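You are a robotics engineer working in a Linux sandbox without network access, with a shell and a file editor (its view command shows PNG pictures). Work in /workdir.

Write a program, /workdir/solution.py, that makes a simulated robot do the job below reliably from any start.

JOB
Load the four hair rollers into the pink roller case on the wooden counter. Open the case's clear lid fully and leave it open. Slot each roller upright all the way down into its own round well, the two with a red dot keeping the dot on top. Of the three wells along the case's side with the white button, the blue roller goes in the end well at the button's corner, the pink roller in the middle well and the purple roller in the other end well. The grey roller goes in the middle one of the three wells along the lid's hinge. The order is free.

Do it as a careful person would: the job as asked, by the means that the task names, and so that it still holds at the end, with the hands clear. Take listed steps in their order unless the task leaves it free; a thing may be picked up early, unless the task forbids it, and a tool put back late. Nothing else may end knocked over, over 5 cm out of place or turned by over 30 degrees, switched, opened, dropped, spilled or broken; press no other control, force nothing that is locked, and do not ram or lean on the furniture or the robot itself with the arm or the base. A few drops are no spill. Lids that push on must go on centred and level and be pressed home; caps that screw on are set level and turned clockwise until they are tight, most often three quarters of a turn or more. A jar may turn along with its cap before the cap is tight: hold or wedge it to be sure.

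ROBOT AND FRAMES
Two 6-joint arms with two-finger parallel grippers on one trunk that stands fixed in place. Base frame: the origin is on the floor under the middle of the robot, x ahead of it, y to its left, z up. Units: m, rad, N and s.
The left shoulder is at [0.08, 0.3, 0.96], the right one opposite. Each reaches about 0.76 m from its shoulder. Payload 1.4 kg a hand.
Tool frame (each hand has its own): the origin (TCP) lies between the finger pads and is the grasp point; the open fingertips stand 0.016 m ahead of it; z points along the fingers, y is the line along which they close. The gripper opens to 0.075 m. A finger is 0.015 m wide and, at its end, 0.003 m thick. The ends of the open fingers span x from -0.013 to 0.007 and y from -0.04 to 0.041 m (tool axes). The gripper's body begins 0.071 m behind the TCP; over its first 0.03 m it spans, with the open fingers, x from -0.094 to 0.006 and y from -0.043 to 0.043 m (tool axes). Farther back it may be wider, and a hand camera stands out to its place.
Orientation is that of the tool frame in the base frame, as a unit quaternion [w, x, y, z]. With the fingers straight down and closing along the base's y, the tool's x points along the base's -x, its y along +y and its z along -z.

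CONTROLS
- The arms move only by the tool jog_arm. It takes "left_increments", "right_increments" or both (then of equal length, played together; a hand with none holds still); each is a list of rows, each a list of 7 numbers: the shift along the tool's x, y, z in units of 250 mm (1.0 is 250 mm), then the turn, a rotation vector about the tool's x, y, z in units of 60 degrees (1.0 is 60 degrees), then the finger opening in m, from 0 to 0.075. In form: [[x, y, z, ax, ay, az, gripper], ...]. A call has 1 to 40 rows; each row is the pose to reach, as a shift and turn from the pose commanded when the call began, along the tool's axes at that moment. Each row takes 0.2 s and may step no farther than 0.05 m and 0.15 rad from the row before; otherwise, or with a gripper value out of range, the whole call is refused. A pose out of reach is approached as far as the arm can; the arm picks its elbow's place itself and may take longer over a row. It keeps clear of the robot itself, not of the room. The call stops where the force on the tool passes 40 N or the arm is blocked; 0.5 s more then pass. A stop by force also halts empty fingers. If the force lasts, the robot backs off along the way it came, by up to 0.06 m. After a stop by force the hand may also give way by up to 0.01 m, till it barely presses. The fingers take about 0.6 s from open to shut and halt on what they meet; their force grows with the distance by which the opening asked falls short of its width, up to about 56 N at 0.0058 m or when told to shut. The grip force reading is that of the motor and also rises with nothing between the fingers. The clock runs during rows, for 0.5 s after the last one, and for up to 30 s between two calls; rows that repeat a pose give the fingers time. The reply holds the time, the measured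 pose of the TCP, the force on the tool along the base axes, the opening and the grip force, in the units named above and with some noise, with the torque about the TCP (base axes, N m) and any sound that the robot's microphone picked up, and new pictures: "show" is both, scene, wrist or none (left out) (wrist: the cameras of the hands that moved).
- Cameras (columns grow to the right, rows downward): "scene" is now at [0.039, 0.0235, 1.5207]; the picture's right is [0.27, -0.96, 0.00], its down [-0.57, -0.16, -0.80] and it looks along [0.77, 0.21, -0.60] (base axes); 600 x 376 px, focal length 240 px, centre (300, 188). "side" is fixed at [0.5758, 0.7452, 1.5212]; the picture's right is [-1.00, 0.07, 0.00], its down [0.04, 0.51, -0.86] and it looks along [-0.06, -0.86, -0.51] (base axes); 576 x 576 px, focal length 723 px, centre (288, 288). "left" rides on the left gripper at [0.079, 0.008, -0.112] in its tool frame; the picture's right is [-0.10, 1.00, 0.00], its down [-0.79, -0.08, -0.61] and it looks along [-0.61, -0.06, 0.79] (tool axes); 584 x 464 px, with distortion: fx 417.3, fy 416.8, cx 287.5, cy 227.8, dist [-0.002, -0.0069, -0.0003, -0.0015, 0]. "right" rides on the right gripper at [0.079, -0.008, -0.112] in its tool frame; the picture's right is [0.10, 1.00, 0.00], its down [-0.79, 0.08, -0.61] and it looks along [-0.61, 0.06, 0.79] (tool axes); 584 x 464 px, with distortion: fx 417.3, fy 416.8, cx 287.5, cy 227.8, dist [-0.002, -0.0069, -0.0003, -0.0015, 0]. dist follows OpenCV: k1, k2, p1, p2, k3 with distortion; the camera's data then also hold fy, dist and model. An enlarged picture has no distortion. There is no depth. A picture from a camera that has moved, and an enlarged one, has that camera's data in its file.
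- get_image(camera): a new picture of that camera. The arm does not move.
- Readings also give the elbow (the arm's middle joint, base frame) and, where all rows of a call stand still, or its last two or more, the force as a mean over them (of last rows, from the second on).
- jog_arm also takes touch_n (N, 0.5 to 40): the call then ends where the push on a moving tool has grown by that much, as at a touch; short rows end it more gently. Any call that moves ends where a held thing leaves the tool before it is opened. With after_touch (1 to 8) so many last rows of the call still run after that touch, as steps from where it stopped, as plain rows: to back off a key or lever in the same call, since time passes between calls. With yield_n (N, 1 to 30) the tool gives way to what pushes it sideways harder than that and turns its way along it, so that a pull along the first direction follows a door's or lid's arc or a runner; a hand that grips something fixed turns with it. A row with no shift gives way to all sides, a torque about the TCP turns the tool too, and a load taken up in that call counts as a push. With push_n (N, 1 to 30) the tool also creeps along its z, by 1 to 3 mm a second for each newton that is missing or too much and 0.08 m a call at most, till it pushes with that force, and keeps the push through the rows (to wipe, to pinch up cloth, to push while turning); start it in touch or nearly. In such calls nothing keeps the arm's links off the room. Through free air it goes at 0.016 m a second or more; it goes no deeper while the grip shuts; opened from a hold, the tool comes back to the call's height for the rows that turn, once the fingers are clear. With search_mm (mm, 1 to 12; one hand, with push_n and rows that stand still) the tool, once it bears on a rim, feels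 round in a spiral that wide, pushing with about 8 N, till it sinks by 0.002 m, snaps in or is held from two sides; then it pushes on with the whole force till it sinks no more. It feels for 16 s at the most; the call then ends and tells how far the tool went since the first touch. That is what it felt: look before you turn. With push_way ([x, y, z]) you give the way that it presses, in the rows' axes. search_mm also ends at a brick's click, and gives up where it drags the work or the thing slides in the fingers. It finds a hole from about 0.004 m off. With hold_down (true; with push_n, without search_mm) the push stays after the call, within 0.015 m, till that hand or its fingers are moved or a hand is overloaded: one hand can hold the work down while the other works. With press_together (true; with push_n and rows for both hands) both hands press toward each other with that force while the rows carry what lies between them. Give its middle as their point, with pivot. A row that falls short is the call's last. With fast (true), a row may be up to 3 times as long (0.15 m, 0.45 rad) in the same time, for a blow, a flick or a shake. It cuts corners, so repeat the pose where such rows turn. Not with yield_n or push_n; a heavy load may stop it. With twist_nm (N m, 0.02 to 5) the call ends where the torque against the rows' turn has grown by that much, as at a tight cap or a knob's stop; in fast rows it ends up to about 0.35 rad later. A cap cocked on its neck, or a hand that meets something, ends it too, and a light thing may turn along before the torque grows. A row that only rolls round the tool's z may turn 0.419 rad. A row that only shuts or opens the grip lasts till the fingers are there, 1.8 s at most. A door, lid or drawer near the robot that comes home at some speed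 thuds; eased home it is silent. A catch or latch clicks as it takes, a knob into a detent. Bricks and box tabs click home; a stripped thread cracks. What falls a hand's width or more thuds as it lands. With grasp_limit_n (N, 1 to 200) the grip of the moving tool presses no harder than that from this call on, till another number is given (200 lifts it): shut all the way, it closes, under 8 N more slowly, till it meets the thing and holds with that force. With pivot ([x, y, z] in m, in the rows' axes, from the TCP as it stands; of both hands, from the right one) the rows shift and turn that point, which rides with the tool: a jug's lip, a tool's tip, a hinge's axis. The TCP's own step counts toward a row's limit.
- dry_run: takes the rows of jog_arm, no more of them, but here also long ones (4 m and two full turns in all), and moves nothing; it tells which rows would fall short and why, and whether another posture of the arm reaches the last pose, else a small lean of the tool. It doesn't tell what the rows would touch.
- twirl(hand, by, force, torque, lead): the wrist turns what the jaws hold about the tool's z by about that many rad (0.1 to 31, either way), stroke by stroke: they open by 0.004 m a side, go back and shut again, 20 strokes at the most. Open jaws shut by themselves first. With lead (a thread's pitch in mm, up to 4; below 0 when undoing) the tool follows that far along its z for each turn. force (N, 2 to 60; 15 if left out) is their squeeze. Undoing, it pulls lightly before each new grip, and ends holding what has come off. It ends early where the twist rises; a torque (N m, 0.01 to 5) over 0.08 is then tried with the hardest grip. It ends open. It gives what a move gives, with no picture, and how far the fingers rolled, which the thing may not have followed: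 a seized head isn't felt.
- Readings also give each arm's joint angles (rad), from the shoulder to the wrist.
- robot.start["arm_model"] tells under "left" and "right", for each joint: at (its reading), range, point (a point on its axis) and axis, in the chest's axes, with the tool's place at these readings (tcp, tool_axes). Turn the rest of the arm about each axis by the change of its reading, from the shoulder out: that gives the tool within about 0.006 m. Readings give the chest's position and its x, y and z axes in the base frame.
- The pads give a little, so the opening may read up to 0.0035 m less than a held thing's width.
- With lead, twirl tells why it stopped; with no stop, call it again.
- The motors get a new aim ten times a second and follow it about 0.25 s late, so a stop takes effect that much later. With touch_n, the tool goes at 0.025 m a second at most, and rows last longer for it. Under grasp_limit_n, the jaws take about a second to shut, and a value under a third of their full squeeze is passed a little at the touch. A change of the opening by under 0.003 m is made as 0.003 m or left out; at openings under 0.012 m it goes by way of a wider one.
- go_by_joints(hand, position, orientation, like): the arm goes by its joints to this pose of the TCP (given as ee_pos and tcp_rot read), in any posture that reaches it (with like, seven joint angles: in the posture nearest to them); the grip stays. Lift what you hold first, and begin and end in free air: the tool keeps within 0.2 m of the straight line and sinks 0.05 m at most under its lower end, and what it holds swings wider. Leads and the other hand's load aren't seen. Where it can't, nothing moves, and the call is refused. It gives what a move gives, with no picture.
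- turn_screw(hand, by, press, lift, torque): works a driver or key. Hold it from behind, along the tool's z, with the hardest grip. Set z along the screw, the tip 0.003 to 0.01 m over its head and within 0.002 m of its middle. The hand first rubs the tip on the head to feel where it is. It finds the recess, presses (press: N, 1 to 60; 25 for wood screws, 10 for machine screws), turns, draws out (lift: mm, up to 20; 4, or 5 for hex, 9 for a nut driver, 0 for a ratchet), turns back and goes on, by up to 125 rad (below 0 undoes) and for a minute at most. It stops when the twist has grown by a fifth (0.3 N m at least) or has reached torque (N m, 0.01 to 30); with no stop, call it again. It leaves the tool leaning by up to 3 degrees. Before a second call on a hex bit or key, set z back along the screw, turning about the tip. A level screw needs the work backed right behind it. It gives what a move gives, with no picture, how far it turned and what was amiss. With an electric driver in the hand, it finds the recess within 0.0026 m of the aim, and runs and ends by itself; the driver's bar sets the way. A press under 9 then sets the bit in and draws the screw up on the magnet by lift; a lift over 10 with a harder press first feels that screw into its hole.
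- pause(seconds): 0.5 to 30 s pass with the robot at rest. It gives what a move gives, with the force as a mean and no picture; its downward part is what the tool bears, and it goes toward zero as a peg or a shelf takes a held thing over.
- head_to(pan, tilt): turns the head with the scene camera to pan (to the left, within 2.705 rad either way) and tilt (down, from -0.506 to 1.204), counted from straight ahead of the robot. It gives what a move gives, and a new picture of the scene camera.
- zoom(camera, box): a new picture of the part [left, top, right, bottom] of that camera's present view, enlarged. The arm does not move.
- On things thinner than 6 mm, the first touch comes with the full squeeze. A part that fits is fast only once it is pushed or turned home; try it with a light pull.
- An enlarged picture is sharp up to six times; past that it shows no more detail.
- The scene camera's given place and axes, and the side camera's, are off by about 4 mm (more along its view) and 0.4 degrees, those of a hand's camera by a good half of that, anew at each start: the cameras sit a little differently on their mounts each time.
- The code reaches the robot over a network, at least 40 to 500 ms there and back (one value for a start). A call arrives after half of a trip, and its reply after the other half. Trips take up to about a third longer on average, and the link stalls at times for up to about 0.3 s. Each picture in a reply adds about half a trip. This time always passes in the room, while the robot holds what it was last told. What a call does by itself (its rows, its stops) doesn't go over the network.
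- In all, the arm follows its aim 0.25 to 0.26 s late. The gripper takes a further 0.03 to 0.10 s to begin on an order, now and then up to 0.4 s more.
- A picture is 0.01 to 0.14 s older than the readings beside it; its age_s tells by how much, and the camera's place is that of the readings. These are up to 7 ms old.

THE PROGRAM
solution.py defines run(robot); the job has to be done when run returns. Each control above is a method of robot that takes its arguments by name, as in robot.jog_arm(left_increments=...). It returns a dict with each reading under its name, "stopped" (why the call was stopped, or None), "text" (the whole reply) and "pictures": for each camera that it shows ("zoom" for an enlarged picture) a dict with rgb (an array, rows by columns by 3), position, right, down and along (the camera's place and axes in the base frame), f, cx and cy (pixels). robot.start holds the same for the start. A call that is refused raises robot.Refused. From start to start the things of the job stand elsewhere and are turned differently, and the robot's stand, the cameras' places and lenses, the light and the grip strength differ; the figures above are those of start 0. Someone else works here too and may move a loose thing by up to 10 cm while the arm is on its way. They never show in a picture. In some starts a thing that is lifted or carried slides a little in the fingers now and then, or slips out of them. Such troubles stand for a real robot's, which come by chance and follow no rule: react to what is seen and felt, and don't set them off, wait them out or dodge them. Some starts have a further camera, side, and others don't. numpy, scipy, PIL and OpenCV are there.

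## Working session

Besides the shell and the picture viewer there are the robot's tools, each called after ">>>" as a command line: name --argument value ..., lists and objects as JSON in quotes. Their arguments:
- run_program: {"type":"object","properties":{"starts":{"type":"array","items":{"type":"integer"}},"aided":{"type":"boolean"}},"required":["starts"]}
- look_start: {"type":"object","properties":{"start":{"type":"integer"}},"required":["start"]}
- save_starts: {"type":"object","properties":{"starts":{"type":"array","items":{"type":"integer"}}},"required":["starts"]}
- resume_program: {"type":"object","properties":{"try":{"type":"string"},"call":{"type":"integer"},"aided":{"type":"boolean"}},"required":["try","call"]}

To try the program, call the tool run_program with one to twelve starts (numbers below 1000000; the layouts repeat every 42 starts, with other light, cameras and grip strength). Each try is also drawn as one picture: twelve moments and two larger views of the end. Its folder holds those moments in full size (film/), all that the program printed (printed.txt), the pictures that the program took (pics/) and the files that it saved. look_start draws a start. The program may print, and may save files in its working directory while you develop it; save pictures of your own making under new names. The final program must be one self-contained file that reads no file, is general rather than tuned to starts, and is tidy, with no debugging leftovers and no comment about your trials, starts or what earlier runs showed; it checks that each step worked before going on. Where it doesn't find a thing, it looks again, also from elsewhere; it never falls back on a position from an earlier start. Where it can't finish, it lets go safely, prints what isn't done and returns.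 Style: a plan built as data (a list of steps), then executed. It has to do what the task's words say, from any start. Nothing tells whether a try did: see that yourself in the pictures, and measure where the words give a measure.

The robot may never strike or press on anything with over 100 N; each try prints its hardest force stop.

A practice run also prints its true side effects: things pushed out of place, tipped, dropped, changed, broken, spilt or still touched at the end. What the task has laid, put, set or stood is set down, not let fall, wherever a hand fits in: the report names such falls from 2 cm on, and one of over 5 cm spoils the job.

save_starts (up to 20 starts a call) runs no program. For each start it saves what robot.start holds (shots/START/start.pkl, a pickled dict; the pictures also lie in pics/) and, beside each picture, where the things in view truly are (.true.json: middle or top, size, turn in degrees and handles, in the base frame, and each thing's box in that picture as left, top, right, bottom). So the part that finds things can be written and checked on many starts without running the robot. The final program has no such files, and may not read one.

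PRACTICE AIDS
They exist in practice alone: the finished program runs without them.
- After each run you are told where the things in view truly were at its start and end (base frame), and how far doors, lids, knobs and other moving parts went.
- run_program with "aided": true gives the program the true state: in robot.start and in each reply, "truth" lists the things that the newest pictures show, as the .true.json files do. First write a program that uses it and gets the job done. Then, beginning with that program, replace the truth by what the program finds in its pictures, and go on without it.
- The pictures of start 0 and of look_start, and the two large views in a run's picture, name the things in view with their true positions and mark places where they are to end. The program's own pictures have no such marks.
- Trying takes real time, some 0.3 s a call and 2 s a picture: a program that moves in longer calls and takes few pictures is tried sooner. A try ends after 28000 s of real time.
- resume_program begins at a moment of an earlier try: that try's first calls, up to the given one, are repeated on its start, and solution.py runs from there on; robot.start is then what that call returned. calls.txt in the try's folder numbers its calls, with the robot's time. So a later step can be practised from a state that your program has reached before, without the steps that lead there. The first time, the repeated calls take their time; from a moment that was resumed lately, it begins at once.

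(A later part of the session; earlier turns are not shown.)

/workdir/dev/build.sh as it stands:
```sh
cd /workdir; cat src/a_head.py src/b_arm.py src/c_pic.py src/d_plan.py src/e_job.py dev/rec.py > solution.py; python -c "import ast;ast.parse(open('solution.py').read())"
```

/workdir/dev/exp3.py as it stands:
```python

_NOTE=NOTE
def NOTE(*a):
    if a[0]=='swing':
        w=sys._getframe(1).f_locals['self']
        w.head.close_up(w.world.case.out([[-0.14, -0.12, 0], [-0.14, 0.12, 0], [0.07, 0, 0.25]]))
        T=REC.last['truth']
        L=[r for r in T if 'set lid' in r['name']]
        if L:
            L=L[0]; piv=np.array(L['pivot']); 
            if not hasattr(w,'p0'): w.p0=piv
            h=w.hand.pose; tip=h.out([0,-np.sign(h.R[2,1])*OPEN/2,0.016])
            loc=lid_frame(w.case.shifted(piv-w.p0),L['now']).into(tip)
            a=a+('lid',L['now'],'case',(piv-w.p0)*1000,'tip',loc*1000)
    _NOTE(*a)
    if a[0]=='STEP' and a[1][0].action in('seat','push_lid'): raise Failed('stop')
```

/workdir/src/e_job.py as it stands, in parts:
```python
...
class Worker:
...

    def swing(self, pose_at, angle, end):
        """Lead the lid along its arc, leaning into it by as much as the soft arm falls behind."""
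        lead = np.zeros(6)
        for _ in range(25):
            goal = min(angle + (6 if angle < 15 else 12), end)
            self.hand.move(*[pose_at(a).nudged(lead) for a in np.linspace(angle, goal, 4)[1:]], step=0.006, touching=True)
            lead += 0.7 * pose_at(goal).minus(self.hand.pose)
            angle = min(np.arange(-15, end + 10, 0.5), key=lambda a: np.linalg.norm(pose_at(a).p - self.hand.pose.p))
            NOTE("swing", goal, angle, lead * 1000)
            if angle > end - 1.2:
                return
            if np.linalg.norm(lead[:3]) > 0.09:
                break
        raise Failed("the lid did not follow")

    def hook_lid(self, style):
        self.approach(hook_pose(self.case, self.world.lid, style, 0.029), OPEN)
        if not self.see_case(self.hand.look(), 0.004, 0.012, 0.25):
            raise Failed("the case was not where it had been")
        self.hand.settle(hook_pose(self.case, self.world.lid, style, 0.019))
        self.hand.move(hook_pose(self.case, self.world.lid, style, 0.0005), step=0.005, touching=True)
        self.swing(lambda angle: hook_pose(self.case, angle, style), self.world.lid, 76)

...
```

```bash
cd /workdir && for n in 13 15 17; do grep -E "swing|survey|STEP" runs/026_start$n/out.txt | tail -n +5| cut -c1-170; done
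```

```text
[35] survey [0.707 -0.068 0.857] -0.012 0.990 lid 0.500 edge 0.477 
[36] STEP (hook_lid:r) 
[44] swing 6.5 3.0 [1.8 0.9 7.0 5.8 -17.0 -0.7] lid 0.600 case [0.000 0.000 0.000] tip [-136.0 -1.6 -39.5] 
[46] swing 9.0 4.0 [3.6 1.3 15.9 15.7 -39.3 -3.5] lid 1.7 case [0.000 0.000 0.000] tip [-136.5 -1.3 -38.9] 
[48] swing 10.0 6.5 [5.7 2.1 22.8 26.2 -60.9 -5.0] lid 3.8 case [0.000 0.000 0.000] tip [-136.1 -1.9 -38.8] 
[50] swing 12.5 9.0 [8.3 2.6 29.0 37.7 -81.0 -5.0] lid 6.5 case [0.000 0.000 0.000] tip [-136.1 -1.5 -38.4] 
[52] swing 15.0 11.5 [10.5 3.1 34.9 48.5 -99.9 -5.6] lid 9.0 case [0.000 0.000 0.000] tip [-135.2 -1.4 -38.2] 
[54] swing 17.5 14.0 [12.4 3.1 41.3 58.1 -121.5 -8.2] lid 11.0 case [0.000 0.000 0.000] tip [-134.5 -0.6 -37.8] 
[56] swing 20.0 19.5 [13.9 2.2 42.1 61.1 -131.5 -14.6] lid 16.4 case [2.0 0.0 0.0] tip [-134.9 1.0 -37.3] 
[58] swing 31.5 39.5 [9.6 -0.1 30.4 44.4 -95.0 -15.7] lid 36.1 case [3.0 1.0 0.0] tip [-129.4 3.4 -36.5] 
[60] swing 51.5 58.5 [5.4 -1.5 19.9 26.2 -60.3 -13.7] lid 54.7 case [3.0 1.0 0.0] tip [-133.8 2.1 -37.2] 
[62] swing 70.5 74.0 [3.5 -3.0 13.5 14.3 -43.4 -12.5] lid 69.3 case [3.0 1.0 0.0] tip [-135.4 1.9 -36.4] 
[64] swing 76 77.0 [4.1 -4.2 9.0 5.9 -32.3 -19.9] lid 72.5 case [3.0 1.0 0.0] tip [-135.5 1.3 -36.4] 
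[68] survey [0.710 -0.065 0.857] -0.036 0.990 lid 72.0 edge 0.477 
[68] STEP (push_lid:r) 
[34] survey [0.711 -0.011 0.852] 0.007 0.955 lid 0.500 edge 0.481 
[34] STEP (hook_lid:l) 
[42] swing 6.5 1.0 [0.7 -1.3 10.4 -9.2 -19.9 2.0] lid 0.600 case [0.000 0.000 0.000] tip [-134.5 2.4 -44.3] 
[44] swing 7.0 3.0 [2.5 -2.4 18.4 -23.1 -38.8 3.8] lid 2.1 case [0.000 0.000 0.000] tip [-135.1 2.5 -43.1] 
[46] swing 9.0 5.5 [4.6 -3.6 25.1 -37.0 -57.6 4.7] lid 4.6 case [0.000 0.000 0.000] tip [-134.9 2.6 -42.7] 
[48] swing 11.5 7.0 [6.2 -4.7 33.0 -51.9 -77.1 3.5] lid 6.1 case [0.000 0.000 0.000] tip [-134.3 2.5 -42.2] 
[50] swing 13.0 10.5 [8.3 -5.8 37.8 -64.0 -93.6 2.7] lid 9.3 case [0.000 0.000 0.000] tip [-133.8 2.4 -41.9] 
[52] swing 16.5 14.5 [9.3 -5.8 41.5 -70.9 -107.5 3.8] lid 13.6 case [0.000 0.000 0.000] tip [-131.2 0.4 -41.9] 
[54] swing 20.5 21.5 [9.5 -4.7 40.0 -69.4 -110.0 8.3] lid 20.1 case [0.000 0.000 0.000] tip [-129.7 -1.7 -40.3] 
[56] swing 33.5 38.5 [8.9 -2.6 31.9 -57.7 -94.2 15.9] lid 36.2 case [0.000 0.000 0.000] tip [-130.9 -3.6 -38.6] 
[58] swing 50.5 58.5 [4.5 -0.1 19.4 -32.5 -57.0 11.5] lid 56.8 case [0.000 0.000 0.000] tip [-131.9 -5.3 -39.9] 
[60] swing 70.5 73.5 [3.4 3.1 13.4 -18.8 -38.7 15.1] lid 71.5 case [0.000 0.000 0.000] tip [-132.9 -5.4 -39.9] 
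[62] swing 76 77.0 [3.9 6.2 8.9 -9.8 -25.6 23.0] lid 75.4 case [0.000 0.000 0.000] tip [-132.6 -5.0 -40.0] 
[66] survey [0.711 -0.011 0.852] 0.007 0.969 lid 75.5 edge 0.481 
[66] STEP (push_lid:l) 
[34] survey [0.705 -0.013 0.855] -0.001 0.969 lid 0.000 edge 0.475 
[34] STEP (hook_lid:r) 
[42] swing 6.0 1.5 [1.8 1.2 8.5 11.2 -17.4 -0.1] lid 0.700 case [0.000 0.000 0.000] tip [-135.6 -2.4 -42.9] 
[44] swing 7.5 3.0 [3.7 1.9 17.5 24.1 -35.2 -2.9] lid 1.4 case [0.000 0.000 0.000] tip [-136.1 -2.0 -41.9] 
[46] swing 9.0 4.0 [5.4 2.7 26.8 38.4 -56.8 -5.4] lid 2.6 case [0.000 0.000 0.000] tip [-135.8 -2.0 -41.6] 
[48] swing 10.0 7.0 [8.1 3.3 32.9 52.4 -77.6 -8.1] lid 5.3 case [0.000 0.000 0.000] tip [-135.9 -1.8 -41.2] 
[50] swing 13.0 8.5 [10.0 3.8 41.5 65.8 -102.0 -11.3] lid 6.6 case [0.000 0.000 0.000] tip [-135.2 -1.5 -40.8] 
[52] swing 14.5 15.5 [11.7 2.3 40.0 69.1 -111.0 -14.1] lid 13.8 case [2.0 0.0 0.0] tip [-134.2 1.9 -40.5] 
[54] swing 27.5 31.5 [9.3 -0.9 33.5 53.1 -95.2 -16.6] lid 29.6 case [2.0 0.0 0.0] tip [-128.7 5.5 -38.5] 
[56] swing 43.5 50.0 [6.0 -2.7 23.4 31.1 -64.3 -20.0] lid 47.5 case [2.0 0.0 0.0] tip [-131.6 3.9 -38.7] 
[58] swing 62.0 66.5 [4.4 -4.1 15.5 16.8 -43.3 -19.0] lid 63.1 case [2.0 0.0 0.0] tip [-135.1 2.9 -38.9] 
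[60] swing 76 79.0 [3.5 -5.6 8.7 6.0 -28.2 -18.7] lid 75.3 case [2.0 0.0 0.0] tip [-136.0 2.8 -38.7] 
[64] survey [0.707 -0.011 0.855] -0.016 0.972 lid 75.0 edge 0.475 
[64] STEP (push_lid:r) 
```

```bash
cd /workdir && python - <<'EOF'
p='src/e_job.py'; s=open(p).read()
s=s.replace('''    def swing(self, pose_at, angle, end):
        """Lead the lid along its arc, leaning into it by as much as the soft arm falls behind."""
        lead = np.zeros(6)
''','''    def swing(self, pose_at, angle, end, inward=0.0):
        """Lead the lid along its arc, leaning into it by as much as the soft arm falls behind, and inward at first."""
        lead = np.r_[inward * self.case.R[:, 0], 0, 0, 0]
''')
s=s.replace("self.world.lid, 76)","self.world.lid, 76, 0.0065)")
open(p,'w').write(s)
EOF
sh dev/build.sh; cat dev/exp3.py >> solution.py
```

```text
(no output)
```

>>> run_program --starts '[13,15,17,19]' --aided true

```text
start 13: the program ran to its end; ended at 101 s after 65 calls; force stops 0; side effects: none; picture: runs/027_start13/film.png
truly, at the start (base frame, m): heated roller set lid middle [0.689, -0.06, 0.938], turned to -0.0 degrees (shut 0.0, open 105.0); heated roller middle [0.5, 0.0, 0.88], turned 96.0 degrees; back middle roller well top [0.736, -0.06, 0.885], turned -90.0 degrees; heated roller middle [0.596, 0.098, 0.88], turned -55.0 degrees; front left roller well top [0.684, 0.0, 0.885], turned -90.0 degrees; hair curler middle [0.506, -0.186, 0.88], turned 50.0 degrees; front middle roller well top [0.684, -0.06, 0.885], turned -90.0 degrees; hair curler middle [0.562, -0.224, 0.88], turned 0.0 degrees; front right roller well top [0.684, -0.12, 0.885], turned -90.0 degrees; morning pill organiser Sunday lid middle [0.525, 0.297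, 0.872], turned to -0.0 degrees (shut 0.0, open 115.0); morning pill organiser Saturday lid middle [0.524, 0.328, 0.872], turned to -0.0 degrees (shut 0.0, open 115.0); morning pill organiser Friday lid middle [0.523, 0.359, 0.872], turned to -0.0 degrees (shut 0.0, open 115.0); morning pill organiser middle [0.525, 0.39, 0.86], turned -88.0 degrees; morning pill organiser Wednesday lid middle [0.521, 0.421, 0.872], turned to -0.0 degrees (shut 0.0, open 115.0); morning pill organiser Tuesday lid middle [0.52, 0.452, 0.872], turned to -0.0 degrees (shut 0.0, open 115.0); morning pill organiser Monday lid middle [0.519, 0.483, 0.872], turned to -0.0 degrees (shut 0.0, open 115.0)
truly, at the end (base frame, m): heated roller set lid middle [0.728, -0.06, 1.034], turned to 74.3 degrees (shut 0.0, open 105.0); heated roller middle [0.5, 0.0, 0.88], turned 96.0 degrees; back middle roller well top [0.736, -0.06, 0.885], turned -90.0 degrees; heated roller middle [0.596, 0.098, 0.88], turned -55.0 degrees; front left roller well top [0.684, 0.0, 0.885], turned -90.0 degrees; hair curler middle [0.506, -0.186, 0.88], turned 50.0 degrees; front middle roller well top [0.684, -0.06, 0.885], turned -90.0 degrees; hair curler middle [0.562, -0.224, 0.88], turned 0.0 degrees; front right roller well top [0.684, -0.12, 0.885], turned -90.0 degrees; morning pill organiser Thursday lid middle [0.522, 0.39, 0.872], turned to -0.0 degrees (shut 0.0, open 115.0); morning pill organiser Friday lid middle [0.523, 0.359, 0.872], turned to -0.0 degrees (shut 0.0, open 115.0); morning pill organiser Wednesday lid middle [0.521, 0.421, 0.872], turned to -0.0 degrees (shut 0.0, open 115.0); morning pill organiser Saturday lid middle [0.524, 0.328, 0.872], turned to -0.0 degrees (shut 0.0, open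 115.0); morning pill organiser Tuesday lid middle [0.52, 0.452, 0.872], turned to -0.0 degrees (shut 0.0, open 115.0); morning pill organiser middle [0.525, 0.39, 0.86], turned -88.0 degrees; morning pill organiser Sunday lid middle [0.525, 0.297, 0.872], turned to -0.0 degrees (shut 0.0, open 115.0)
truly, parts that move: heated roller set lid turns from 0 (shut) to 105 (open) degrees: -0 at the start, -0 to 74.4 on the way, 74.3 at the end; morning pill organiser Sunday lid turns from 0 (shut) to 115 (open) degrees: -0 at the start, -0 to -0 on the way, -0 at the end; morning pill organiser Saturday lid turns from 0 (shut) to 115 (open) degrees: -0 at the start, -0 to -0 on the way, -0 at the end; morning pill organiser Friday lid turns from 0 (shut) to 115 (open) degrees: -0 at the start, -0 to -0 on the way, -0 at the end; morning pill organiser Wednesday lid turns from 0 (shut) to 115 (open) degrees: -0 at the start, -0 to -0 on the way, -0 at the end; morning pill organiser Tuesday lid turns from 0 (shut) to 115 (open) degrees: -0 at the start, -0 to -0 on the way, -0 at the end; morning pill organiser Monday lid turns from 0 (shut) to 115 (open) degrees: -0 at the start, -0 to -0 on the way, -0 at the end; morning pill organiser Thursday lid turns from 0 (shut) to 115 (open) degrees: -0 at the start, -0 to -0 on the way, -0 at the end
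stop
Not done: the grey roller is not in its well; the pink roller is not in its well; the blue roller is not in its well; the purple roller is not in its well; the lid is not fully open

start 15: the program ran to its end; ended at 101 s after 64 calls; force stops 0; side effects: none; picture: runs/027_start15/film.png
truly, at the start (base frame, m): heated roller set lid middle [0.689, -0.01, 0.938], turned to -0.0 degrees (shut 0.0, open 105.0); heated roller middle [0.512, 0.014, 0.88], turned 177.0 degrees; back middle roller well top [0.736, -0.01, 0.885], turned -90.0 degrees; heated roller middle [0.557, 0.121, 0.88], turned -133.0 degrees; front left roller well top [0.684, 0.05, 0.885], turned -90.0 degrees; hair curler middle [0.56, -0.044, 0.88], turned -143.0 degrees; front middle roller well top [0.684, -0.01, 0.885], turned -90.0 degrees; hair curler middle [0.608, -0.205, 0.88], turned 19.0 degrees; front right roller well top [0.684, -0.07, 0.885], turned -90.0 degrees; morning pill organiser Sunday lid middle [0.525, 0.347, 0.872], turned to -0.0 degrees (shut 0.0, open 115.0); morning pill organiser Thursday lid middle [0.522, 0.44, 0.872], turned to -0.0 degrees (shut 0.0, open 115.0); morning pill organiser middle [0.525, 0.44, 0.86], turned -88.0 degrees; morning pill organiser Wednesday lid middle [0.521, 0.471, 0.872], turned to -0.0 degrees (shut 0.0, open 115.0); morning pill organiser Tuesday lid middle [0.52, 0.502, 0.872], turned to -0.0 degrees (shut 0.0, open 115.0); saline bottle middle [0.61, 0.44, 0.909], turned -90.0 degrees; morning pill organiser Monday lid middle [0.519, 0.533, 0.872], turned to -0.0 degrees (shut 0.0, open 115.0)
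truly, at the end (base frame, m): heated roller set lid middle [0.73, -0.01, 1.035], turned to 75.5 degrees (shut 0.0, open 105.0); heated roller middle [0.512, 0.014, 0.88], turned 177.0 degrees; back middle roller well top [0.736, -0.01, 0.885], turned -90.0 degrees; heated roller middle [0.557, 0.121, 0.88], turned -133.0 degrees; front left roller well top [0.684, 0.05, 0.885], turned -90.0 degrees; hair curler middle [0.56, -0.044, 0.88], turned -143.0 degrees; front middle roller well top [0.684, -0.01, 0.885], turned -90.0 degrees; hair curler middle [0.608, -0.205, 0.88], turned 19.0 degrees; front right roller well top [0.685, -0.07, 0.885], turned -90.0 degrees; morning pill organiser Saturday lid middle [0.524, 0.378, 0.872], turned to -0.0 degrees (shut 0.0, open 115.0); morning pill organiser Friday lid middle [0.523, 0.409, 0.872], turned to -0.0 degrees (shut 0.0, open 115.0); morning pill organiser Sunday lid middle [0.525, 0.347, 0.872], turned to -0.0 degrees (shut 0.0, open 115.0); morning pill organiser Thursday lid middle [0.522, 0.44, 0.872], turned to -0.0 degrees (shut 0.0, open 115.0); morning pill organiser middle [0.525, 0.44, 0.86], turned -88.0 degrees; saline cap middle [0.61, 0.44, 0.972], turned -90.0 degrees; saline bottle middle [0.61, 0.44, 0.909], turned -90.0 degrees
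truly, parts that move: heated roller set lid turns from 0 (shut) to 105 (open) degrees: -0 at the start, -0 to 75.5 on the way, 75.5 at the end; morning pill organiser Sunday lid turns from 0 (shut) to 115 (open) degrees: -0 at the start, -0 to -0 on the way, -0 at the end; morning pill organiser Thursday lid turns from 0 (shut) to 115 (open) degrees: -0 at the start, -0 to -0 on the way, -0 at the end; morning pill organiser Wednesday lid turns from 0 (shut) to 115 (open) degrees: -0 at the start, -0 to -0 on the way, -0 at the end; morning pill organiser Tuesday lid turns from 0 (shut) to 115 (open) degrees: -0 at the start, -0 to -0 on the way, -0 at the end; morning pill organiser Monday lid turns from 0 (shut) to 115 (open) degrees: -0 at the start, -0 to -0 on the way, -0 at the end; morning pill organiser Saturday lid turns from 0 (shut) to 115 (open) degrees: -0 at the start, -0 to -0 on the way, -0 at the end; morning pill organiser Friday lid turns from 0 (shut) to 115 (open) degrees: -0 at the start, -0 to -0 on the way, -0 at the end
stop
Not done: the grey roller is not in its well; the pink roller is not in its well; the blue roller is not in its well; the purple roller is not in its well; the lid is not fully open

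start 17: the program ran to its end; ended at 124 s after 64 calls; force stops 0; side effects: none; picture: runs/027_start17/film.png
truly, at the start (base frame, m): heated roller set lid middle [0.689, -0.01, 0.938], turned to -0.0 degrees (shut 0.0, open 105.0); heated roller middle [0.498, 0.055, 0.88], turned 8.0 degrees; back middle roller well top [0.736, -0.01, 0.885], turned -90.0 degrees; heated roller middle [0.547, 0.133, 0.88], turned 96.0 degrees; hair curler middle [0.595, -0.106, 0.88], turned -49.0 degrees; front middle roller well top [0.684, -0.01, 0.885], turned -90.0 degrees; hair curler middle [0.533, -0.223, 0.88], turned -109.0 degrees; front right roller well top [0.684, -0.07, 0.885], turned -90.0 degrees; morning pill organiser Sunday lid middle [0.525, 0.347, 0.872], turned to -0.0 degrees (shut 0.0, open 115.0); morning pill organiser Thursday lid middle [0.522, 0.44, 0.872], turned to -0.0 degrees (shut 0.0, open 115.0); morning pill organiser middle [0.525, 0.44, 0.86], turned -88.0 degrees; morning pill organiser Wednesday lid middle [0.521, 0.471, 0.872], turned to -0.0 degrees (shut 0.0, open 115.0); morning pill organiser Tuesday lid middle [0.52, 0.502, 0.872], turned to -0.0 degrees (shut 0.0, open 115.0); saline bottle middle [0.61, 0.44, 0.909], turned -90.0 degrees; morning pill organiser Monday lid middle [0.519, 0.533, 0.872], turned to -0.0 degrees (shut 0.0, open 115.0); face cloth middle [0.595, -0.48, 0.855], its own corners [[0.474, -0.424, 0.853], [0.474, -0.427, 0.859], [0.713, -0.429, 0.859], [0.714, -0.426, 0.853]], 59% lying open
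truly, at the end (base frame, m): heated roller set lid middle [0.73, -0.01, 1.035], turned to 75.7 degrees (shut 0.0, open 105.0); heated roller middle [0.498, 0.055, 0.88], turned 8.0 degrees; back middle roller well top [0.736, -0.01, 0.885], turned -90.0 degrees; heated roller middle [0.547, 0.133, 0.88], turned 96.0 degrees; front left roller well top [0.684, 0.05, 0.885], turned -90.0 degrees; hair curler middle [0.595, -0.106, 0.88], turned -49.0 degrees; front middle roller well top [0.684, -0.01, 0.885], turned -90.0 degrees; hair curler middle [0.533, -0.223, 0.88], turned -109.0 degrees; front right roller well top [0.684, -0.07, 0.885], turned -90.0 degrees; morning pill organiser Saturday lid middle [0.524, 0.378, 0.872], turned to -0.0 degrees (shut 0.0, open 115.0); morning pill organiser Friday lid middle [0.523, 0.409, 0.872], turned to -0.0 degrees (shut 0.0, open 115.0); morning pill organiser Sunday lid middle [0.525, 0.347, 0.872], turned to -0.0 degrees (shut 0.0, open 115.0); morning pill organiser Thursday lid middle [0.522, 0.44, 0.872], turned to -0.0 degrees (shut 0.0, open 115.0); morning pill organiser middle [0.525, 0.44, 0.86], turned -88.0 degrees; saline cap middle [0.61, 0.44, 0.972], turned -90.0 degrees; saline bottle middle [0.61, 0.44, 0.909], turned -90.0 degrees
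truly, parts that move: heated roller set lid turns from 0 (shut) to 105 (open) degrees: -0 at the start, -0 to 75.9 on the way, 75.7 at the end; morning pill organiser Sunday lid turns from 0 (shut) to 115 (open) degrees: -0 at the start, -0 to -0 on the way, -0 at the end; morning pill organiser Thursday lid turns from 0 (shut) to 115 (open) degrees: -0 at the start, -0 to -0 on the way, -0 at the end; morning pill organiser Wednesday lid turns from 0 (shut) to 115 (open) degrees: -0 at the start, -0 to -0 on the way, -0 at the end; morning pill organiser Tuesday lid turns from 0 (shut) to 115 (open) degrees: -0 at the start, -0 to -0 on the way, -0 at the end; morning pill organiser Monday lid turns from 0 (shut) to 115 (open) degrees: -0 at the start, -0 to -0 on the way, -0 at the end; morning pill organiser Saturday lid turns from 0 (shut) to 115 (open) degrees: -0 at the start, -0 to -0 on the way, -0 at the end; morning pill organiser Friday lid turns from 0 (shut) to 115 (open) degrees: -0 at the start, -0 to -0 on the way, -0 at the end
stop
Not done: the grey roller is not in its well; the pink roller is not in its well; the blue roller is not in its well; the purple roller is not in its well; the lid is not fully open

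start 19: the program ran to its end; ended at 114 s after 64 calls; force stops 0; side effects: none; picture: runs/027_start19/film.png
truly, at the start (base frame, m): heated roller set lid middle [0.689, -0.06, 0.938], turned to -0.0 degrees (shut 0.0, open 105.0); heated roller middle [0.56, -0.006, 0.88], turned -46.0 degrees; back middle roller well top [0.736, -0.06, 0.885], turned -90.0 degrees; heated roller middle [0.592, 0.077, 0.88], turned -160.0 degrees; front left roller well top [0.684, 0.0, 0.885], turned -90.0 degrees; hair curler middle [0.552, -0.124, 0.88], turned 134.0 degrees; front middle roller well top [0.684, -0.06, 0.885], turned -90.0 degrees; hair curler middle [0.54, -0.193, 0.88], turned 49.0 degrees; front right roller well top [0.684, -0.12, 0.885], turned -90.0 degrees; morning pill organiser Sunday lid middle [0.525, 0.297, 0.872], turned to -0.0 degrees (shut 0.0, open 115.0); morning pill organiser Saturday lid middle [0.524, 0.328, 0.872], turned to -0.0 degrees (shut 0.0, open 115.0); morning pill organiser Friday lid middle [0.523, 0.359, 0.872], turned to -0.0 degrees (shut 0.0, open 115.0); morning pill organiser middle [0.525, 0.39, 0.86], turned -88.0 degrees; morning pill organiser Wednesday lid middle [0.521, 0.421, 0.872], turned to -0.0 degrees (shut 0.0, open 115.0); morning pill organiser Tuesday lid middle [0.52, 0.452, 0.872], turned to -0.0 degrees (shut 0.0, open 115.0); morning pill organiser Monday lid middle [0.519, 0.483, 0.872], turned to -0.0 degrees (shut 0.0, open 115.0)
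truly, at the end (base frame, m): heated roller set lid middle [0.729, -0.06, 1.035], turned to 74.8 degrees (shut 0.0, open 105.0); heated roller middle [0.56, -0.006, 0.88], turned -46.0 degrees; back middle roller well top [0.736, -0.06, 0.885], turned -90.0 degrees; heated roller middle [0.592, 0.077, 0.88], turned -160.0 degrees; front left roller well top [0.684, 0.0, 0.885], turned -90.0 degrees; hair curler middle [0.552, -0.124, 0.88], turned 134.0 degrees; front middle roller well top [0.684, -0.06, 0.885], turned -90.0 degrees; hair curler middle [0.54, -0.193, 0.88], turned 49.0 degrees; front right roller well top [0.684, -0.12, 0.885], turned -90.0 degrees; morning pill organiser Thursday lid middle [0.522, 0.39, 0.872], turned to -0.0 degrees (shut 0.0, open 115.0); morning pill organiser Friday lid middle [0.523, 0.359, 0.872], turned to -0.0 degrees (shut 0.0, open 115.0); morning pill organiser Wednesday lid middle [0.521, 0.421, 0.872], turned to -0.0 degrees (shut 0.0, open 115.0); morning pill organiser Saturday lid middle [0.524, 0.328, 0.872], turned to -0.0 degrees (shut 0.0, open 115.0); morning pill organiser Tuesday lid middle [0.52, 0.452, 0.872], turned to -0.0 degrees (shut 0.0, open 115.0); morning pill organiser middle [0.525, 0.39, 0.86], turned -88.0 degrees; morning pill organiser Sunday lid middle [0.525, 0.297, 0.872], turned to -0.0 degrees (shut 0.0, open 115.0)
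truly, parts that move: heated roller set lid turns from 0 (shut) to 105 (open) degrees: -0 at the start, -0 to 75.2 on the way, 74.8 at the end; morning pill organiser Sunday lid turns from 0 (shut) to 115 (open) degrees: -0 at the start, -0 to -0 on the way, -0 at the end; morning pill organiser Saturday lid turns from 0 (shut) to 115 (open) degrees: -0 at the start, -0 to -0 on the way, -0 at the end; morning pill organiser Friday lid turns from 0 (shut) to 115 (open) degrees: -0 at the start, -0 to -0 on the way, -0 at the end; morning pill organiser Wednesday lid turns from 0 (shut) to 115 (open) degrees: -0 at the start, -0 to -0 on the way, -0 at the end; morning pill organiser Tuesday lid turns from 0 (shut) to 115 (open) degrees: -0 at the start, -0 to -0 on the way, -0 at the end; morning pill organiser Monday lid turns from 0 (shut) to 115 (open) degrees: -0 at the start, -0 to -0 on the way, -0 at the end; morning pill organiser Thursday lid turns from 0 (shut) to 115 (open) degrees: -0 at the start, -0 to -0 on the way, -0 at the end
stop
Not done: the grey roller is not in its well; the pink roller is not in its well; the blue roller is not in its well; the purple roller is not in its well; the lid is not fully open
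```

```bash
cd /workdir && for n in 13 15 17 19; do grep -E "swing|survey|STEP" runs/027_start$n/out.txt | tail -n +6| cut -c1-170; done
```

```text
[35] STEP (hook_lid:r) 
[43] swing 6.0 0.500 [4.6 0.1 9.1 11.1 -21.5 -2.7] lid 0.600 case [0.000 0.000 0.000] tip [-130.7 -0.8 -43.4] 
[45] swing 6.5 3.5 [5.0 0.5 14.5 20.2 -37.7 -5.9] lid 2.4 case [0.000 0.000 0.000] tip [-132.6 -1.3 -41.4] 
[47] swing 9.5 6.5 [5.5 1.1 20.1 27.2 -51.8 -6.6] lid 5.2 case [0.000 0.000 0.000] tip [-132.4 -1.3 -41.2] 
[49] swing 12.5 10.5 [6.8 1.6 23.4 32.2 -61.3 -7.4] lid 9.2 case [0.000 0.000 0.000] tip [-132.3 -1.0 -40.5] 
[51] swing 16.5 15.0 [8.0 2.0 26.3 35.3 -74.0 -6.6] lid 13.1 case [0.000 0.000 0.000] tip [-132.2 -0.8 -39.8] 
[53] swing 27.0 28.0 [7.7 1.8 24.7 35.5 -75.7 -8.2] lid 25.6 case [0.000 0.000 0.000] tip [-129.6 0.2 -37.7] 
[55] swing 40.0 41.5 [7.0 1.4 22.2 28.7 -71.3 -11.9] lid 39.2 case [0.000 0.000 0.000] tip [-129.2 1.0 -37.6] 
[57] swing 53.5 57.5 [5.0 0.3 15.8 23.1 -52.5 -10.5] lid 54.9 case [0.000 0.000 0.000] tip [-131.0 2.1 -37.6] 
[59] swing 69.5 72.0 [3.9 -1.4 10.8 12.9 -37.4 -9.5] lid 69.0 case [0.000 0.000 0.000] tip [-132.5 2.9 -37.1] 
[61] swing 76 77.5 [3.6 -2.9 6.4 4.4 -27.1 -14.3] lid 74.4 case [0.000 0.000 0.000] tip [-133.0 2.8 -36.7] 
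[65] survey [0.707 -0.068 0.857] -0.012 0.986 lid 74.0 edge 0.477 
[65] STEP (push_lid:r) 
[34] STEP (hook_lid:l) 
[42] swing 6.5 -1.0 [4.3 0.2 12.6 -12.4 -27.4 2.8] lid 0.100 case [0.000 0.000 0.000] tip [-131.1 0.5 -46.1] 
[44] swing 5.0 2.0 [4.4 -0.5 17.7 -20.0 -39.3 7.1] lid 2.7 case [0.000 0.000 0.000] tip [-131.0 1.5 -45.0] 
[46] swing 8.0 6.0 [5.1 -1.0 21.6 -29.2 -49.0 7.9] lid 6.2 case [0.000 0.000 0.000] tip [-130.9 1.4 -44.4] 
[48] swing 12.0 10.0 [5.2 -1.7 25.4 -36.0 -60.1 8.8] lid 9.8 case [0.000 0.000 0.000] tip [-129.8 1.4 -43.4] 
[50] swing 16.0 14.5 [5.9 -2.3 27.7 -39.6 -68.8 9.4] lid 14.3 case [0.000 0.000 0.000] tip [-130.3 1.0 -42.7] 
[52] swing 20.5 19.5 [6.4 -2.8 29.4 -42.9 -76.9 7.9] lid 18.5 case [0.000 0.000 0.000] tip [-130.0 0.9 -41.2] 
[54] swing 31.5 31.5 [6.9 -2.7 29.2 -52.8 -84.2 9.1] lid 29.5 case [0.000 0.000 0.000] tip [-130.3 0.5 -38.8] 
[56] swing 43.5 48.5 [5.4 -1.9 21.4 -44.1 -65.1 8.2] lid 46.4 case [0.000 0.000 0.000] tip [-130.9 -1.7 -39.4] 
[58] swing 60.5 65.0 [3.1 1.2 13.8 -24.8 -41.4 10.7] lid 63.1 case [0.000 0.000 0.000] tip [-132.2 -5.7 -39.6] 
[60] swing 76 77.5 [3.2 4.9 8.9 -11.8 -29.8 18.9] lid 75.5 case [0.000 0.000 0.000] tip [-133.1 -6.1 -39.7] 
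[64] survey [0.711 -0.011 0.853] 0.009 0.979 lid 75.5 edge 0.481 
[64] STEP (push_lid:l) 
[34] STEP (hook_lid:r) 
[42] swing 6.0 -1.0 [4.6 -0.7 11.7 12.7 -23.2 -4.0] lid 0.300 case [0.000 0.000 0.000] tip [-130.9 0.1 -46.4] 
[44] swing 5.0 1.5 [4.2 -0.8 18.0 22.3 -38.8 -8.1] lid 2.5 case [0.000 0.000 0.000] tip [-130.5 -0.4 -46.3] 
[46] swing 7.5 5.5 [4.4 -0.3 21.8 26.7 -46.6 -8.1] lid 6.1 case [0.000 0.000 0.000] tip [-129.9 -1.0 -45.2] 
[48] swing 11.5 11.0 [4.9 0.1 22.6 29.0 -52.2 -7.6] lid 11.2 case [0.000 0.000 0.000] tip [-129.6 -0.7 -43.6] 
[50] swing 17.0 16.0 [5.2 0.1 24.6 34.8 -62.9 -8.3] lid 15.5 case [0.000 0.000 0.000] tip [-129.6 -0.3 -42.5] 
[52] swing 28.0 29.5 [5.1 0.5 21.9 35.6 -62.1 -5.3] lid 27.9 case [0.000 0.000 0.000] tip [-129.6 -0.6 -39.3] 
[54] swing 41.5 39.0 [6.8 0.0 25.3 43.2 -74.4 -12.5] lid 37.4 case [0.000 0.000 0.000] tip [-129.6 0.1 -39.6] 
[56] swing 51.0 56.5 [4.4 -0.4 16.6 30.1 -52.2 -11.5] lid 54.6 case [0.000 0.000 0.000] tip [-131.5 1.4 -39.7] 
[58] swing 68.5 71.0 [3.5 -2.1 11.3 18.7 -36.0 -11.1] lid 69.3 case [0.000 0.000 0.000] tip [-132.0 3.1 -39.9] 
[60] swing 76 78.0 [2.9 -3.9 6.3 9.1 -23.7 -15.2] lid 75.9 case [0.000 0.000 0.000] tip [-132.6 3.2 -39.5] 
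[64] survey [0.705 -0.013 0.854] -0.001 0.986 lid 76.0 edge 0.475 
[64] STEP (push_lid:r) 
[34] STEP (hook_lid:r) 
[42] swing 6.5 0.000 [5.4 -0.9 11.4 9.0 -28.6 -5.8] lid 1.3 case [0.000 0.000 0.000] tip [-131.9 0.6 -46.9] 
[44] swing 6.0 3.0 [5.9 -0.8 17.1 15.3 -44.1 -9.8] lid 3.8 case [0.000 0.000 0.000] tip [-131.4 -0.6 -46.1] 
[46] swing 9.0 7.0 [6.4 -0.2 20.9 21.7 -56.9 -11.5] lid 7.6 case [0.000 0.000 0.000] tip [-130.4 -1.1 -45.3] 
[48] swing 13.0 11.5 [7.3 -0.1 23.9 27.0 -65.5 -12.8] lid 11.6 case [0.000 0.000 0.000] tip [-130.4 -0.5 -44.2] 
[50] swing 17.5 17.5 [7.8 0.2 24.1 29.7 -70.5 -13.5] lid 17.2 case [0.000 0.000 0.000] tip [-129.4 -0.6 -42.9] 
[52] swing 29.5 29.0 [8.0 0.2 25.1 29.9 -75.3 -12.0] lid 27.9 case [0.000 0.000 0.000] tip [-128.7 -0.0 -40.9] 
[54] swing 41.0 43.0 [7.1 -0.6 21.7 27.5 -72.7 -11.0] lid 41.3 case [0.000 0.000 0.000] tip [-129.3 1.2 -39.1] 
[56] swing 55.0 59.5 [4.8 -0.9 14.9 18.4 -53.8 -7.5] lid 57.2 case [0.000 0.000 0.000] tip [-130.7 1.0 -38.8] 
[58] swing 71.5 74.5 [3.7 -2.4 9.1 12.1 -36.4 -9.8] lid 71.8 case [0.000 0.000 0.000] tip [-133.1 2.5 -38.7] 
[60] swing 76 77.5 [3.3 -2.6 5.2 5.5 -22.9 -13.1] lid 75.2 case [0.000 0.000 0.000] tip [-131.5 0.7 -38.4] 
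[64] survey [0.719 -0.061 0.852] -0.001 0.979 lid 74.5 edge 0.488 
[64] STEP (push_lid:r) 
```

```bash
cd /workdir && ls && ls src dev && wc -l src/* && cat dev/build.sh && cat src/a_head.py src/b_arm.py
```

```text
dev
out.txt
pics
runs
shots
solution.py
src
start0
view
dev:
base.py
build.sh
cal1.pkl
e1.py
e2.py
e3.py
e4.py
exp1.py
exp2.py
exp3.py
ins.py
kin.py
lib.py
mkexp.py
mont.py
rec.py
rims0.py
sol_008.py
sol_023.py
sol_024.py
summ.py
t1.py
t10.py
t11.py
t12.py
t13.py
t14.py
t15.py
t16.py
t17.py
t18.py
t19.py
t2.py
t20.py
t21.py
t22.py
t23.py
t24.py
t25.py
t26.py
t27.py
t28.py
t29.py
t3.py
t30.py
t31.py
t4.py
t5.py
t6.py
t7.py
t8.py
t9.py

src:
a_head.py
b_arm.py
c_pic.py
d_plan.py
e_job.py
   89 src/a_head.py
  218 src/b_arm.py
  362 src/c_pic.py
  382 src/d_plan.py
  481 src/e_job.py
 1532 total
cd /workdir; cat src/a_head.py src/b_arm.py src/c_pic.py src/d_plan.py src/e_job.py dev/rec.py > solution.py; python -c "import ast;ast.parse(open('solution.py').read())"
"""Open the roller case and stand each of the four hair rollers in its well.

The head camera finds the case and the rollers. Each arm is calibrated against the six metal rims of the wells,
which its hand camera sees. The plan is a list of steps; each step is checked when it has run, and what is left
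is planned anew from a fresh look.
"""
import itertools
from dataclasses import dataclass, replace
from functools import cache, cached_property
from operator import itemgetter

import cv2
import numpy as np
from scipy.optimize import least_squares
from scipy.spatial.transform import Rotation

UP = np.array([0.0, 0.0, 1.0])
OPEN = 0.075


class Failed(Exception):
    """A step did not have the effect that it should have had."""


# ---------------------------------------------------------------- geometry

def unit(v):
    return v / np.linalg.norm(v, axis=-1, keepdims=True)


def turn(vector):
    return cv2.Rodrigues(np.asarray(vector, float))[0]


def turn_vector(matrix):
    return Rotation.from_matrix(matrix).as_rotvec()


def heading(degrees):
    return np.array([np.cos(np.radians(degrees)), np.sin(np.radians(degrees)), 0.0])


def tool_axes(azimuth, pitch, roll=0.0):
    """Fingers swung up from straight down by pitch, towards azimuth, then rolled; all in degrees."""
    a, p, r = np.radians([azimuth, pitch, roll])
    return turn([0, 0, a]) @ turn([0, -p, 0]) @ np.diag([-1.0, 1.0, -1.0]) @ turn([0, 0, r])


@dataclass
class Pose:
    p: np.ndarray
    R: np.ndarray

    def __matmul__(self, other):
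        return Pose(self.p + self.R @ other.p, self.R @ other.R)

    def inverse(self):
        return Pose(-self.R.T @ self.p, self.R.T)

    def out(self, local):
        return np.asarray(local) @ self.R.T + self.p

    def into(self, world):
        return (np.asarray(world) - self.p) @ self.R

    def shifted(self, shift):
        return Pose(self.p + shift, self.R)

    def nudged(self, twist):
        return Pose(self.p + twist[:3], turn(twist[3:6]) @ self.R)

    def minus(self, other):
        return np.r_[self.p - other.p, turn_vector(self.R @ other.R.T)]


def between(a, b, step, angle_step):
    """Poses on the straight way from a to b, b included."""
    twist = b.minus(a)
    count = int(max(1, np.ceil(np.linalg.norm(twist[:3]) / step), np.ceil(np.linalg.norm(twist[3:]) / angle_step)))
    return [a.nudged(twist * i / count) for i in range(1, count + 1)]



def grid(*axes):
    return np.array(list(itertools.product(*axes)), float)


def span(limit, step):
    return np.linspace(-limit, limit, 2 * round(limit / step) + 1)

# ---------------------------------------------------------------- arms

JOINTS = [0, 1, 3, 4, 5, 6]
BASE, SHOULDER, WRIST = np.eye(6)[[0, 1, 3]]
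FRICTION_LAG = np.array([0.003, 0.0135, 0.0085, 0.008, 0.006, 0.0055])
BACKLASH = np.array([0.002, 0.0, 0.0, 0.0, 0.0015, 0.0018])
# With the elbow straighter than this leaves it, the joints' friction reads as a force that stops the arm.
RESERVE = 0.0055
# Expected size of: six joint offsets, shift and tilt of the arm's foot, shift and turn of the camera's mount.
ERROR_SIZE = np.r_[0.012, 0.02, 0.02, 0.06, 0.04, 0.05, 0.015, 0.012, 0.006, 0.01, 0.012, [0.0025] * 3, [0.004] * 3]


class Kinematics:
    """Forward and inverse kinematics of one arm, from the model that the robot gives."""

    def __init__(self, start, side):
        model, chest = start["arm_model"][side], np.array(start["chest position"])
        self.at, self.limits = np.array(model["at"])[JOINTS], np.array(model["range"])[JOINTS]
        self.points, self.axes = np.array(model["point"])[JOINTS] + chest, unit(np.array(model["axis"])[JOINTS])
        self.home = Pose(np.array(model["tcp"]) + chest, Rotation.from_matrix(np.array(model["tool_axes"]).T).as_matrix())
        points, axes = self.points, self.axes
        wrist = points[5] + axes[5] * (np.cross(points[4] - points[5], axes[4]) @ np.cross(axes[5], axes[4]))
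        self.wrist = self.home.into(wrist)
        self.links = np.linalg.norm(np.diff([points[1], points[2], points[3], wrist], axis=0), axis=1)
        self.foot = np.r_[points[0, :2], points[1, 2]]
        self.shoulder = np.linalg.norm(points[1] - self.foot)
        self.signs = np.sign([axes[0, 2], 1, 1, 1, -axes[4] @ self.home.R[:, 0], axes[5] @ self.home.R[:, 2]])
        self.zeros = np.zeros(6)
        self.zeros = self.at - self.solve(self.home)[0]

    def solve(self, pose, reserve=0.0):
        """Joint angles for a pose that leave some of the arm's length in reserve, and how much the pose leaves over."""
        w = pose.out(self.wrist) - self.foot
        azimuth = np.arctan2(w[1], w[0])
        c, s = np.cos(azimuth), np.sin(azimuth)
        x, y, z = pose.R.T @ np.array([[c, -s, 0], [s, c, 0], [0, 0, 1]])
        slope = np.arctan2(z[2], z[0])
        upper, fore, hand = self.links
        a, b = np.hypot(w[0], w[1]) - self.shoulder - hand * np.cos(slope), w[2] - hand * np.sin(slope)
        spare = upper + fore - np.hypot(a, b)
        length = upper + fore - max(spare, reserve)
        bend = np.arccos(np.clip((length ** 2 - upper ** 2 - fore ** 2) / (2 * upper * fore), -1, 1))
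        lift = np.arctan2(b, a) + np.arctan2(fore * np.sin(bend), upper + fore * np.cos(bend))
        level = np.array([z[2], 0, -z[0]])
        angles = [azimuth, -lift, bend, lift - bend - slope, np.arcsin(np.clip(z[1], -1, 1)),
                  np.arctan2(-y @ level, x @ level)]
        return self.zeros + self.signs * angles, spare

    def forward(self, joints):
        p, R = np.zeros(3), np.eye(3)
        for point, axis, angle in zip(self.points, self.axes, joints - self.at):
            step = turn(axis * angle)
            p, R = p + R @ (point - step @ point), R @ step
        return Pose(p, R) @ self.home


class Hand:
    """One arm with its gripper and camera. It is told true poses and makes up for reading errors and friction."""

    def __init__(self, robot, side):
        self.robot, self.side = robot, side
        self.outward = 1 if side == "left" else -1
        self.parking = Pose(np.array([0.34, 0.38 * self.outward, 0.99]), tool_axes(15 * self.outward, 18))
        self.model = Kinematics(robot.start, side)
        self.errors = np.zeros(len(ERROR_SIZE))
        self.fixes = []
        self.slack = np.zeros(6)
        self.opening = OPEN
        self.joints = self.mount = self.white = None
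        self.note(robot.start)
        self.restart()

    def note(self, reply):
        w, x, y, z = reply[self.side + "_tcp_rot"]
        self.reading = Pose(np.array(reply[self.side + "_ee_pos"]), Rotation.from_quat([x, y, z, w]).as_matrix())
        joints = self.model.solve(self.reading)[0]
        if self.joints is not None:
            self.slack = np.clip(self.slack - (joints - self.joints), -BACKLASH, BACKLASH)
        self.joints = joints
        self.gap = reply[self.side + "_finger_gap"]

    def restart(self):
        """Take the command to be where the arm is. Drift is what the friction model leaves unexplained."""
        self.command, self.trailing, self.lead, self.drift = self.reading, self.joints, np.zeros(6), np.zeros(6)

    # -- calibration

    def foot_error(self, errors):
        tilt = turn([errors[9], errors[10], 0])
        return Pose(self.model.foot - tilt @ self.model.foot + errors[6:9], tilt)

    def true_pose(self, joints, slack=0.0, errors=None):
        errors = self.errors if errors is None else errors
        return self.foot_error(errors) @ self.model.forward(joints + slack + errors[:6])

    def true_mount(self, errors=None):
        return self.mount.nudged((self.errors if errors is None else errors)[11:])

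    @property
    def pose(self):
        return self.true_pose(self.joints, self.slack)

    @property
    def camera(self):
        return self.pose @ self.true_mount()

    def learn(self, camera):
        """Take in where the hand camera was seen to be, and fit the arm's errors to all such fixes."""
        lever = np.eye(6)
        lever[:3, 3:] = np.cross(np.eye(3), 0.15 * camera.R[:, 2])
        noise = lever @ np.diag(np.r_[[0.0009] * 3, [0.0032] * 3] ** 2) @ lever.T
        self.fixes.append((self.joints, self.slack, camera, np.linalg.cholesky(np.linalg.inv(noise)).T))

        def misfit(x):
            errors = x * ERROR_SIZE
            mount = self.true_mount(errors)
            parts = [w @ (self.true_pose(q, slack, errors) @ mount).minus(seen) for q, slack, seen, w in self.fixes]
            at_home = self.true_pose(self.model.at, 0.0, errors).p - self.model.home.p
            return np.concatenate(parts + [x, at_home / 0.007])

        self.errors = least_squares(misfit, self.errors / ERROR_SIZE, max_nfev=6).x * ERROR_SIZE

    def joints_for(self, pose):
        joints, spare = self.model.solve(self.foot_error(self.errors).inverse() @ pose, RESERVE)
        return joints - self.errors[:6], spare

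    def spare_reach(self, pose):
        """How much of the arm's length is left over at a pose; below zero where a joint can't get there."""
        joints, spare = self.joints_for(pose)
        room = np.minimum(joints - self.model.limits[:, 0], self.model.limits[:, 1] - joints)
        return spare if room.min() > 0.08 else -1.0

    def azimuth_to(self, point):
        return np.degrees(np.arctan2(*(point - self.model.foot)[1::-1]))

    # -- motion

    @property
    def aim(self):
        """Where the hand would be if nothing held it back."""
        return self.true_pose(self.trailing, self.slack).nudged(self.drift)

    def swivelled(self, pose, lift, nod=0.0):
        """Where a pose goes if the wrist alone nods down by an angle, and the shoulder alone makes it so much higher."""
        joints = self.joints_for(pose)[0] + nod * WRIST
        low = self.true_pose(joints).p
        lever = np.linalg.norm((low - self.model.foot)[:2]) - self.model.shoulder
        return self.true_pose(joints - (pose.p[2] + lift - low[2]) / lever * SHOULDER)

    def move(self, *waypoints, opening=None, step=0.025, touching=False):
        """Go through true poses in straight lines, by at most one step in a row."""
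        if opening is not None:
            self.opening = opening
        poses = [self.aim]
        for pose in waypoints:
            poses += between(poses[-1], pose, step / 2, 2 * step)
        path = np.array([self.joints_for(pose.nudged(-self.drift))[0] for pose in poses])
        moved = np.linalg.norm(np.diff([pose.p for pose in poses], axis=0), axis=1)
        self.follow(path, np.maximum(moved, np.abs(np.diff(path, axis=0)).max(1) / 5) / step, touching)

    def nudge(self, turns, touching=False):
        """Turn some joints a little. Friction holds the others still, which keeps the motion exact."""
        self.follow(self.trailing + self.slack + np.outer([0, 1], turns), [np.abs(turns / (0.02 - 0.012 * SHOULDER)).max()], touching)

    def press(self, *changes):
        """Change some joints' commands with no allowance for friction. In touch with a thing, this sets the force."""
        commands = [self.command]
        for turns in changes:
            joints = self.trailing + self.lead + turns
            self.trailing = np.clip(self.trailing, joints - FRICTION_LAG, joints + FRICTION_LAG)
            self.lead = joints - self.trailing
            commands += between(commands[-1], self.model.forward(joints), 0.005, 0.012)
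        self.jog(commands[1:] + commands[-1:])

    def follow(self, path, lengths, touching):
        """Lead the joints along a path whose pieces take so many rows, slowing down at the end."""
        rows = np.cumsum(np.r_[0, np.add(lengths, 1e-6)])
        left = np.r_[0, np.cumsum(np.minimum(np.arange(1, rows[-1] + 5) / 4, 1))]
        times = rows[-1] - left[left < rows[-1]][::-1]
        commands, slack = [self.command], self.slack
        for wanted in np.transpose([np.interp(times, rows, joint) for joint in path.T]):
            slack = np.clip(slack - 8 * (wanted - slack - self.trailing), -BACKLASH, BACKLASH)
            self.lead = np.clip(self.lead + 8 * (wanted - slack - self.trailing), -FRICTION_LAG, FRICTION_LAG)
            joints = np.clip(wanted - slack + self.lead, *(self.model.limits + [0.04, -0.04]).T)
            self.trailing = np.clip(self.trailing, joints - FRICTION_LAG, joints + FRICTION_LAG)
            commands += between(commands[-1], self.model.forward(joints), 0.048, 0.145)
        self.lead = joints - self.trailing
        commands = commands[1:] + commands[-1:]
        for first in range(0, len(commands), 40):
            self.jog(commands[first:first + 40])
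        if not touching:
            self.drift = 0.6 * self.drift + 0.4 * self.reading.minus(self.model.forward(self.trailing))

    def jog(self, commands, **options):
        rows = [[*map(float, np.r_[d.p / 0.25, turn_vector(d.R) / np.radians(60), self.opening])]
                for d in (self.command.inverse() @ command for command in commands)]
        reply = self.robot.jog_arm(**{self.side + "_increments": rows}, **options)
        self.note(reply)
        self.command = commands[-1]
        if reply["stopped"] or "out of reach" in reply["text"]:
            self.restart()
            raise Failed(f"the {self.side} arm stopped short ({reply['stopped'] or 'out of reach'})")

    def settle(self, pose, tolerance=0.0025):
        for _ in range(3):
            if np.linalg.norm(self.pose.p - pose.p) > tolerance:
                self.move(pose, step=0.006)

    def grip(self, opening, **options):
        self.opening = opening
        self.jog([self.command] * 3, **options)

    def look(self):
        picture = Picture(self.robot.get_image(camera=self.side)["pictures"][self.side], self.white)
        self.mount, self.white = self.mount or self.reading.inverse() @ picture.pose, picture.white
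        picture.pose = self.camera
        return picture
```

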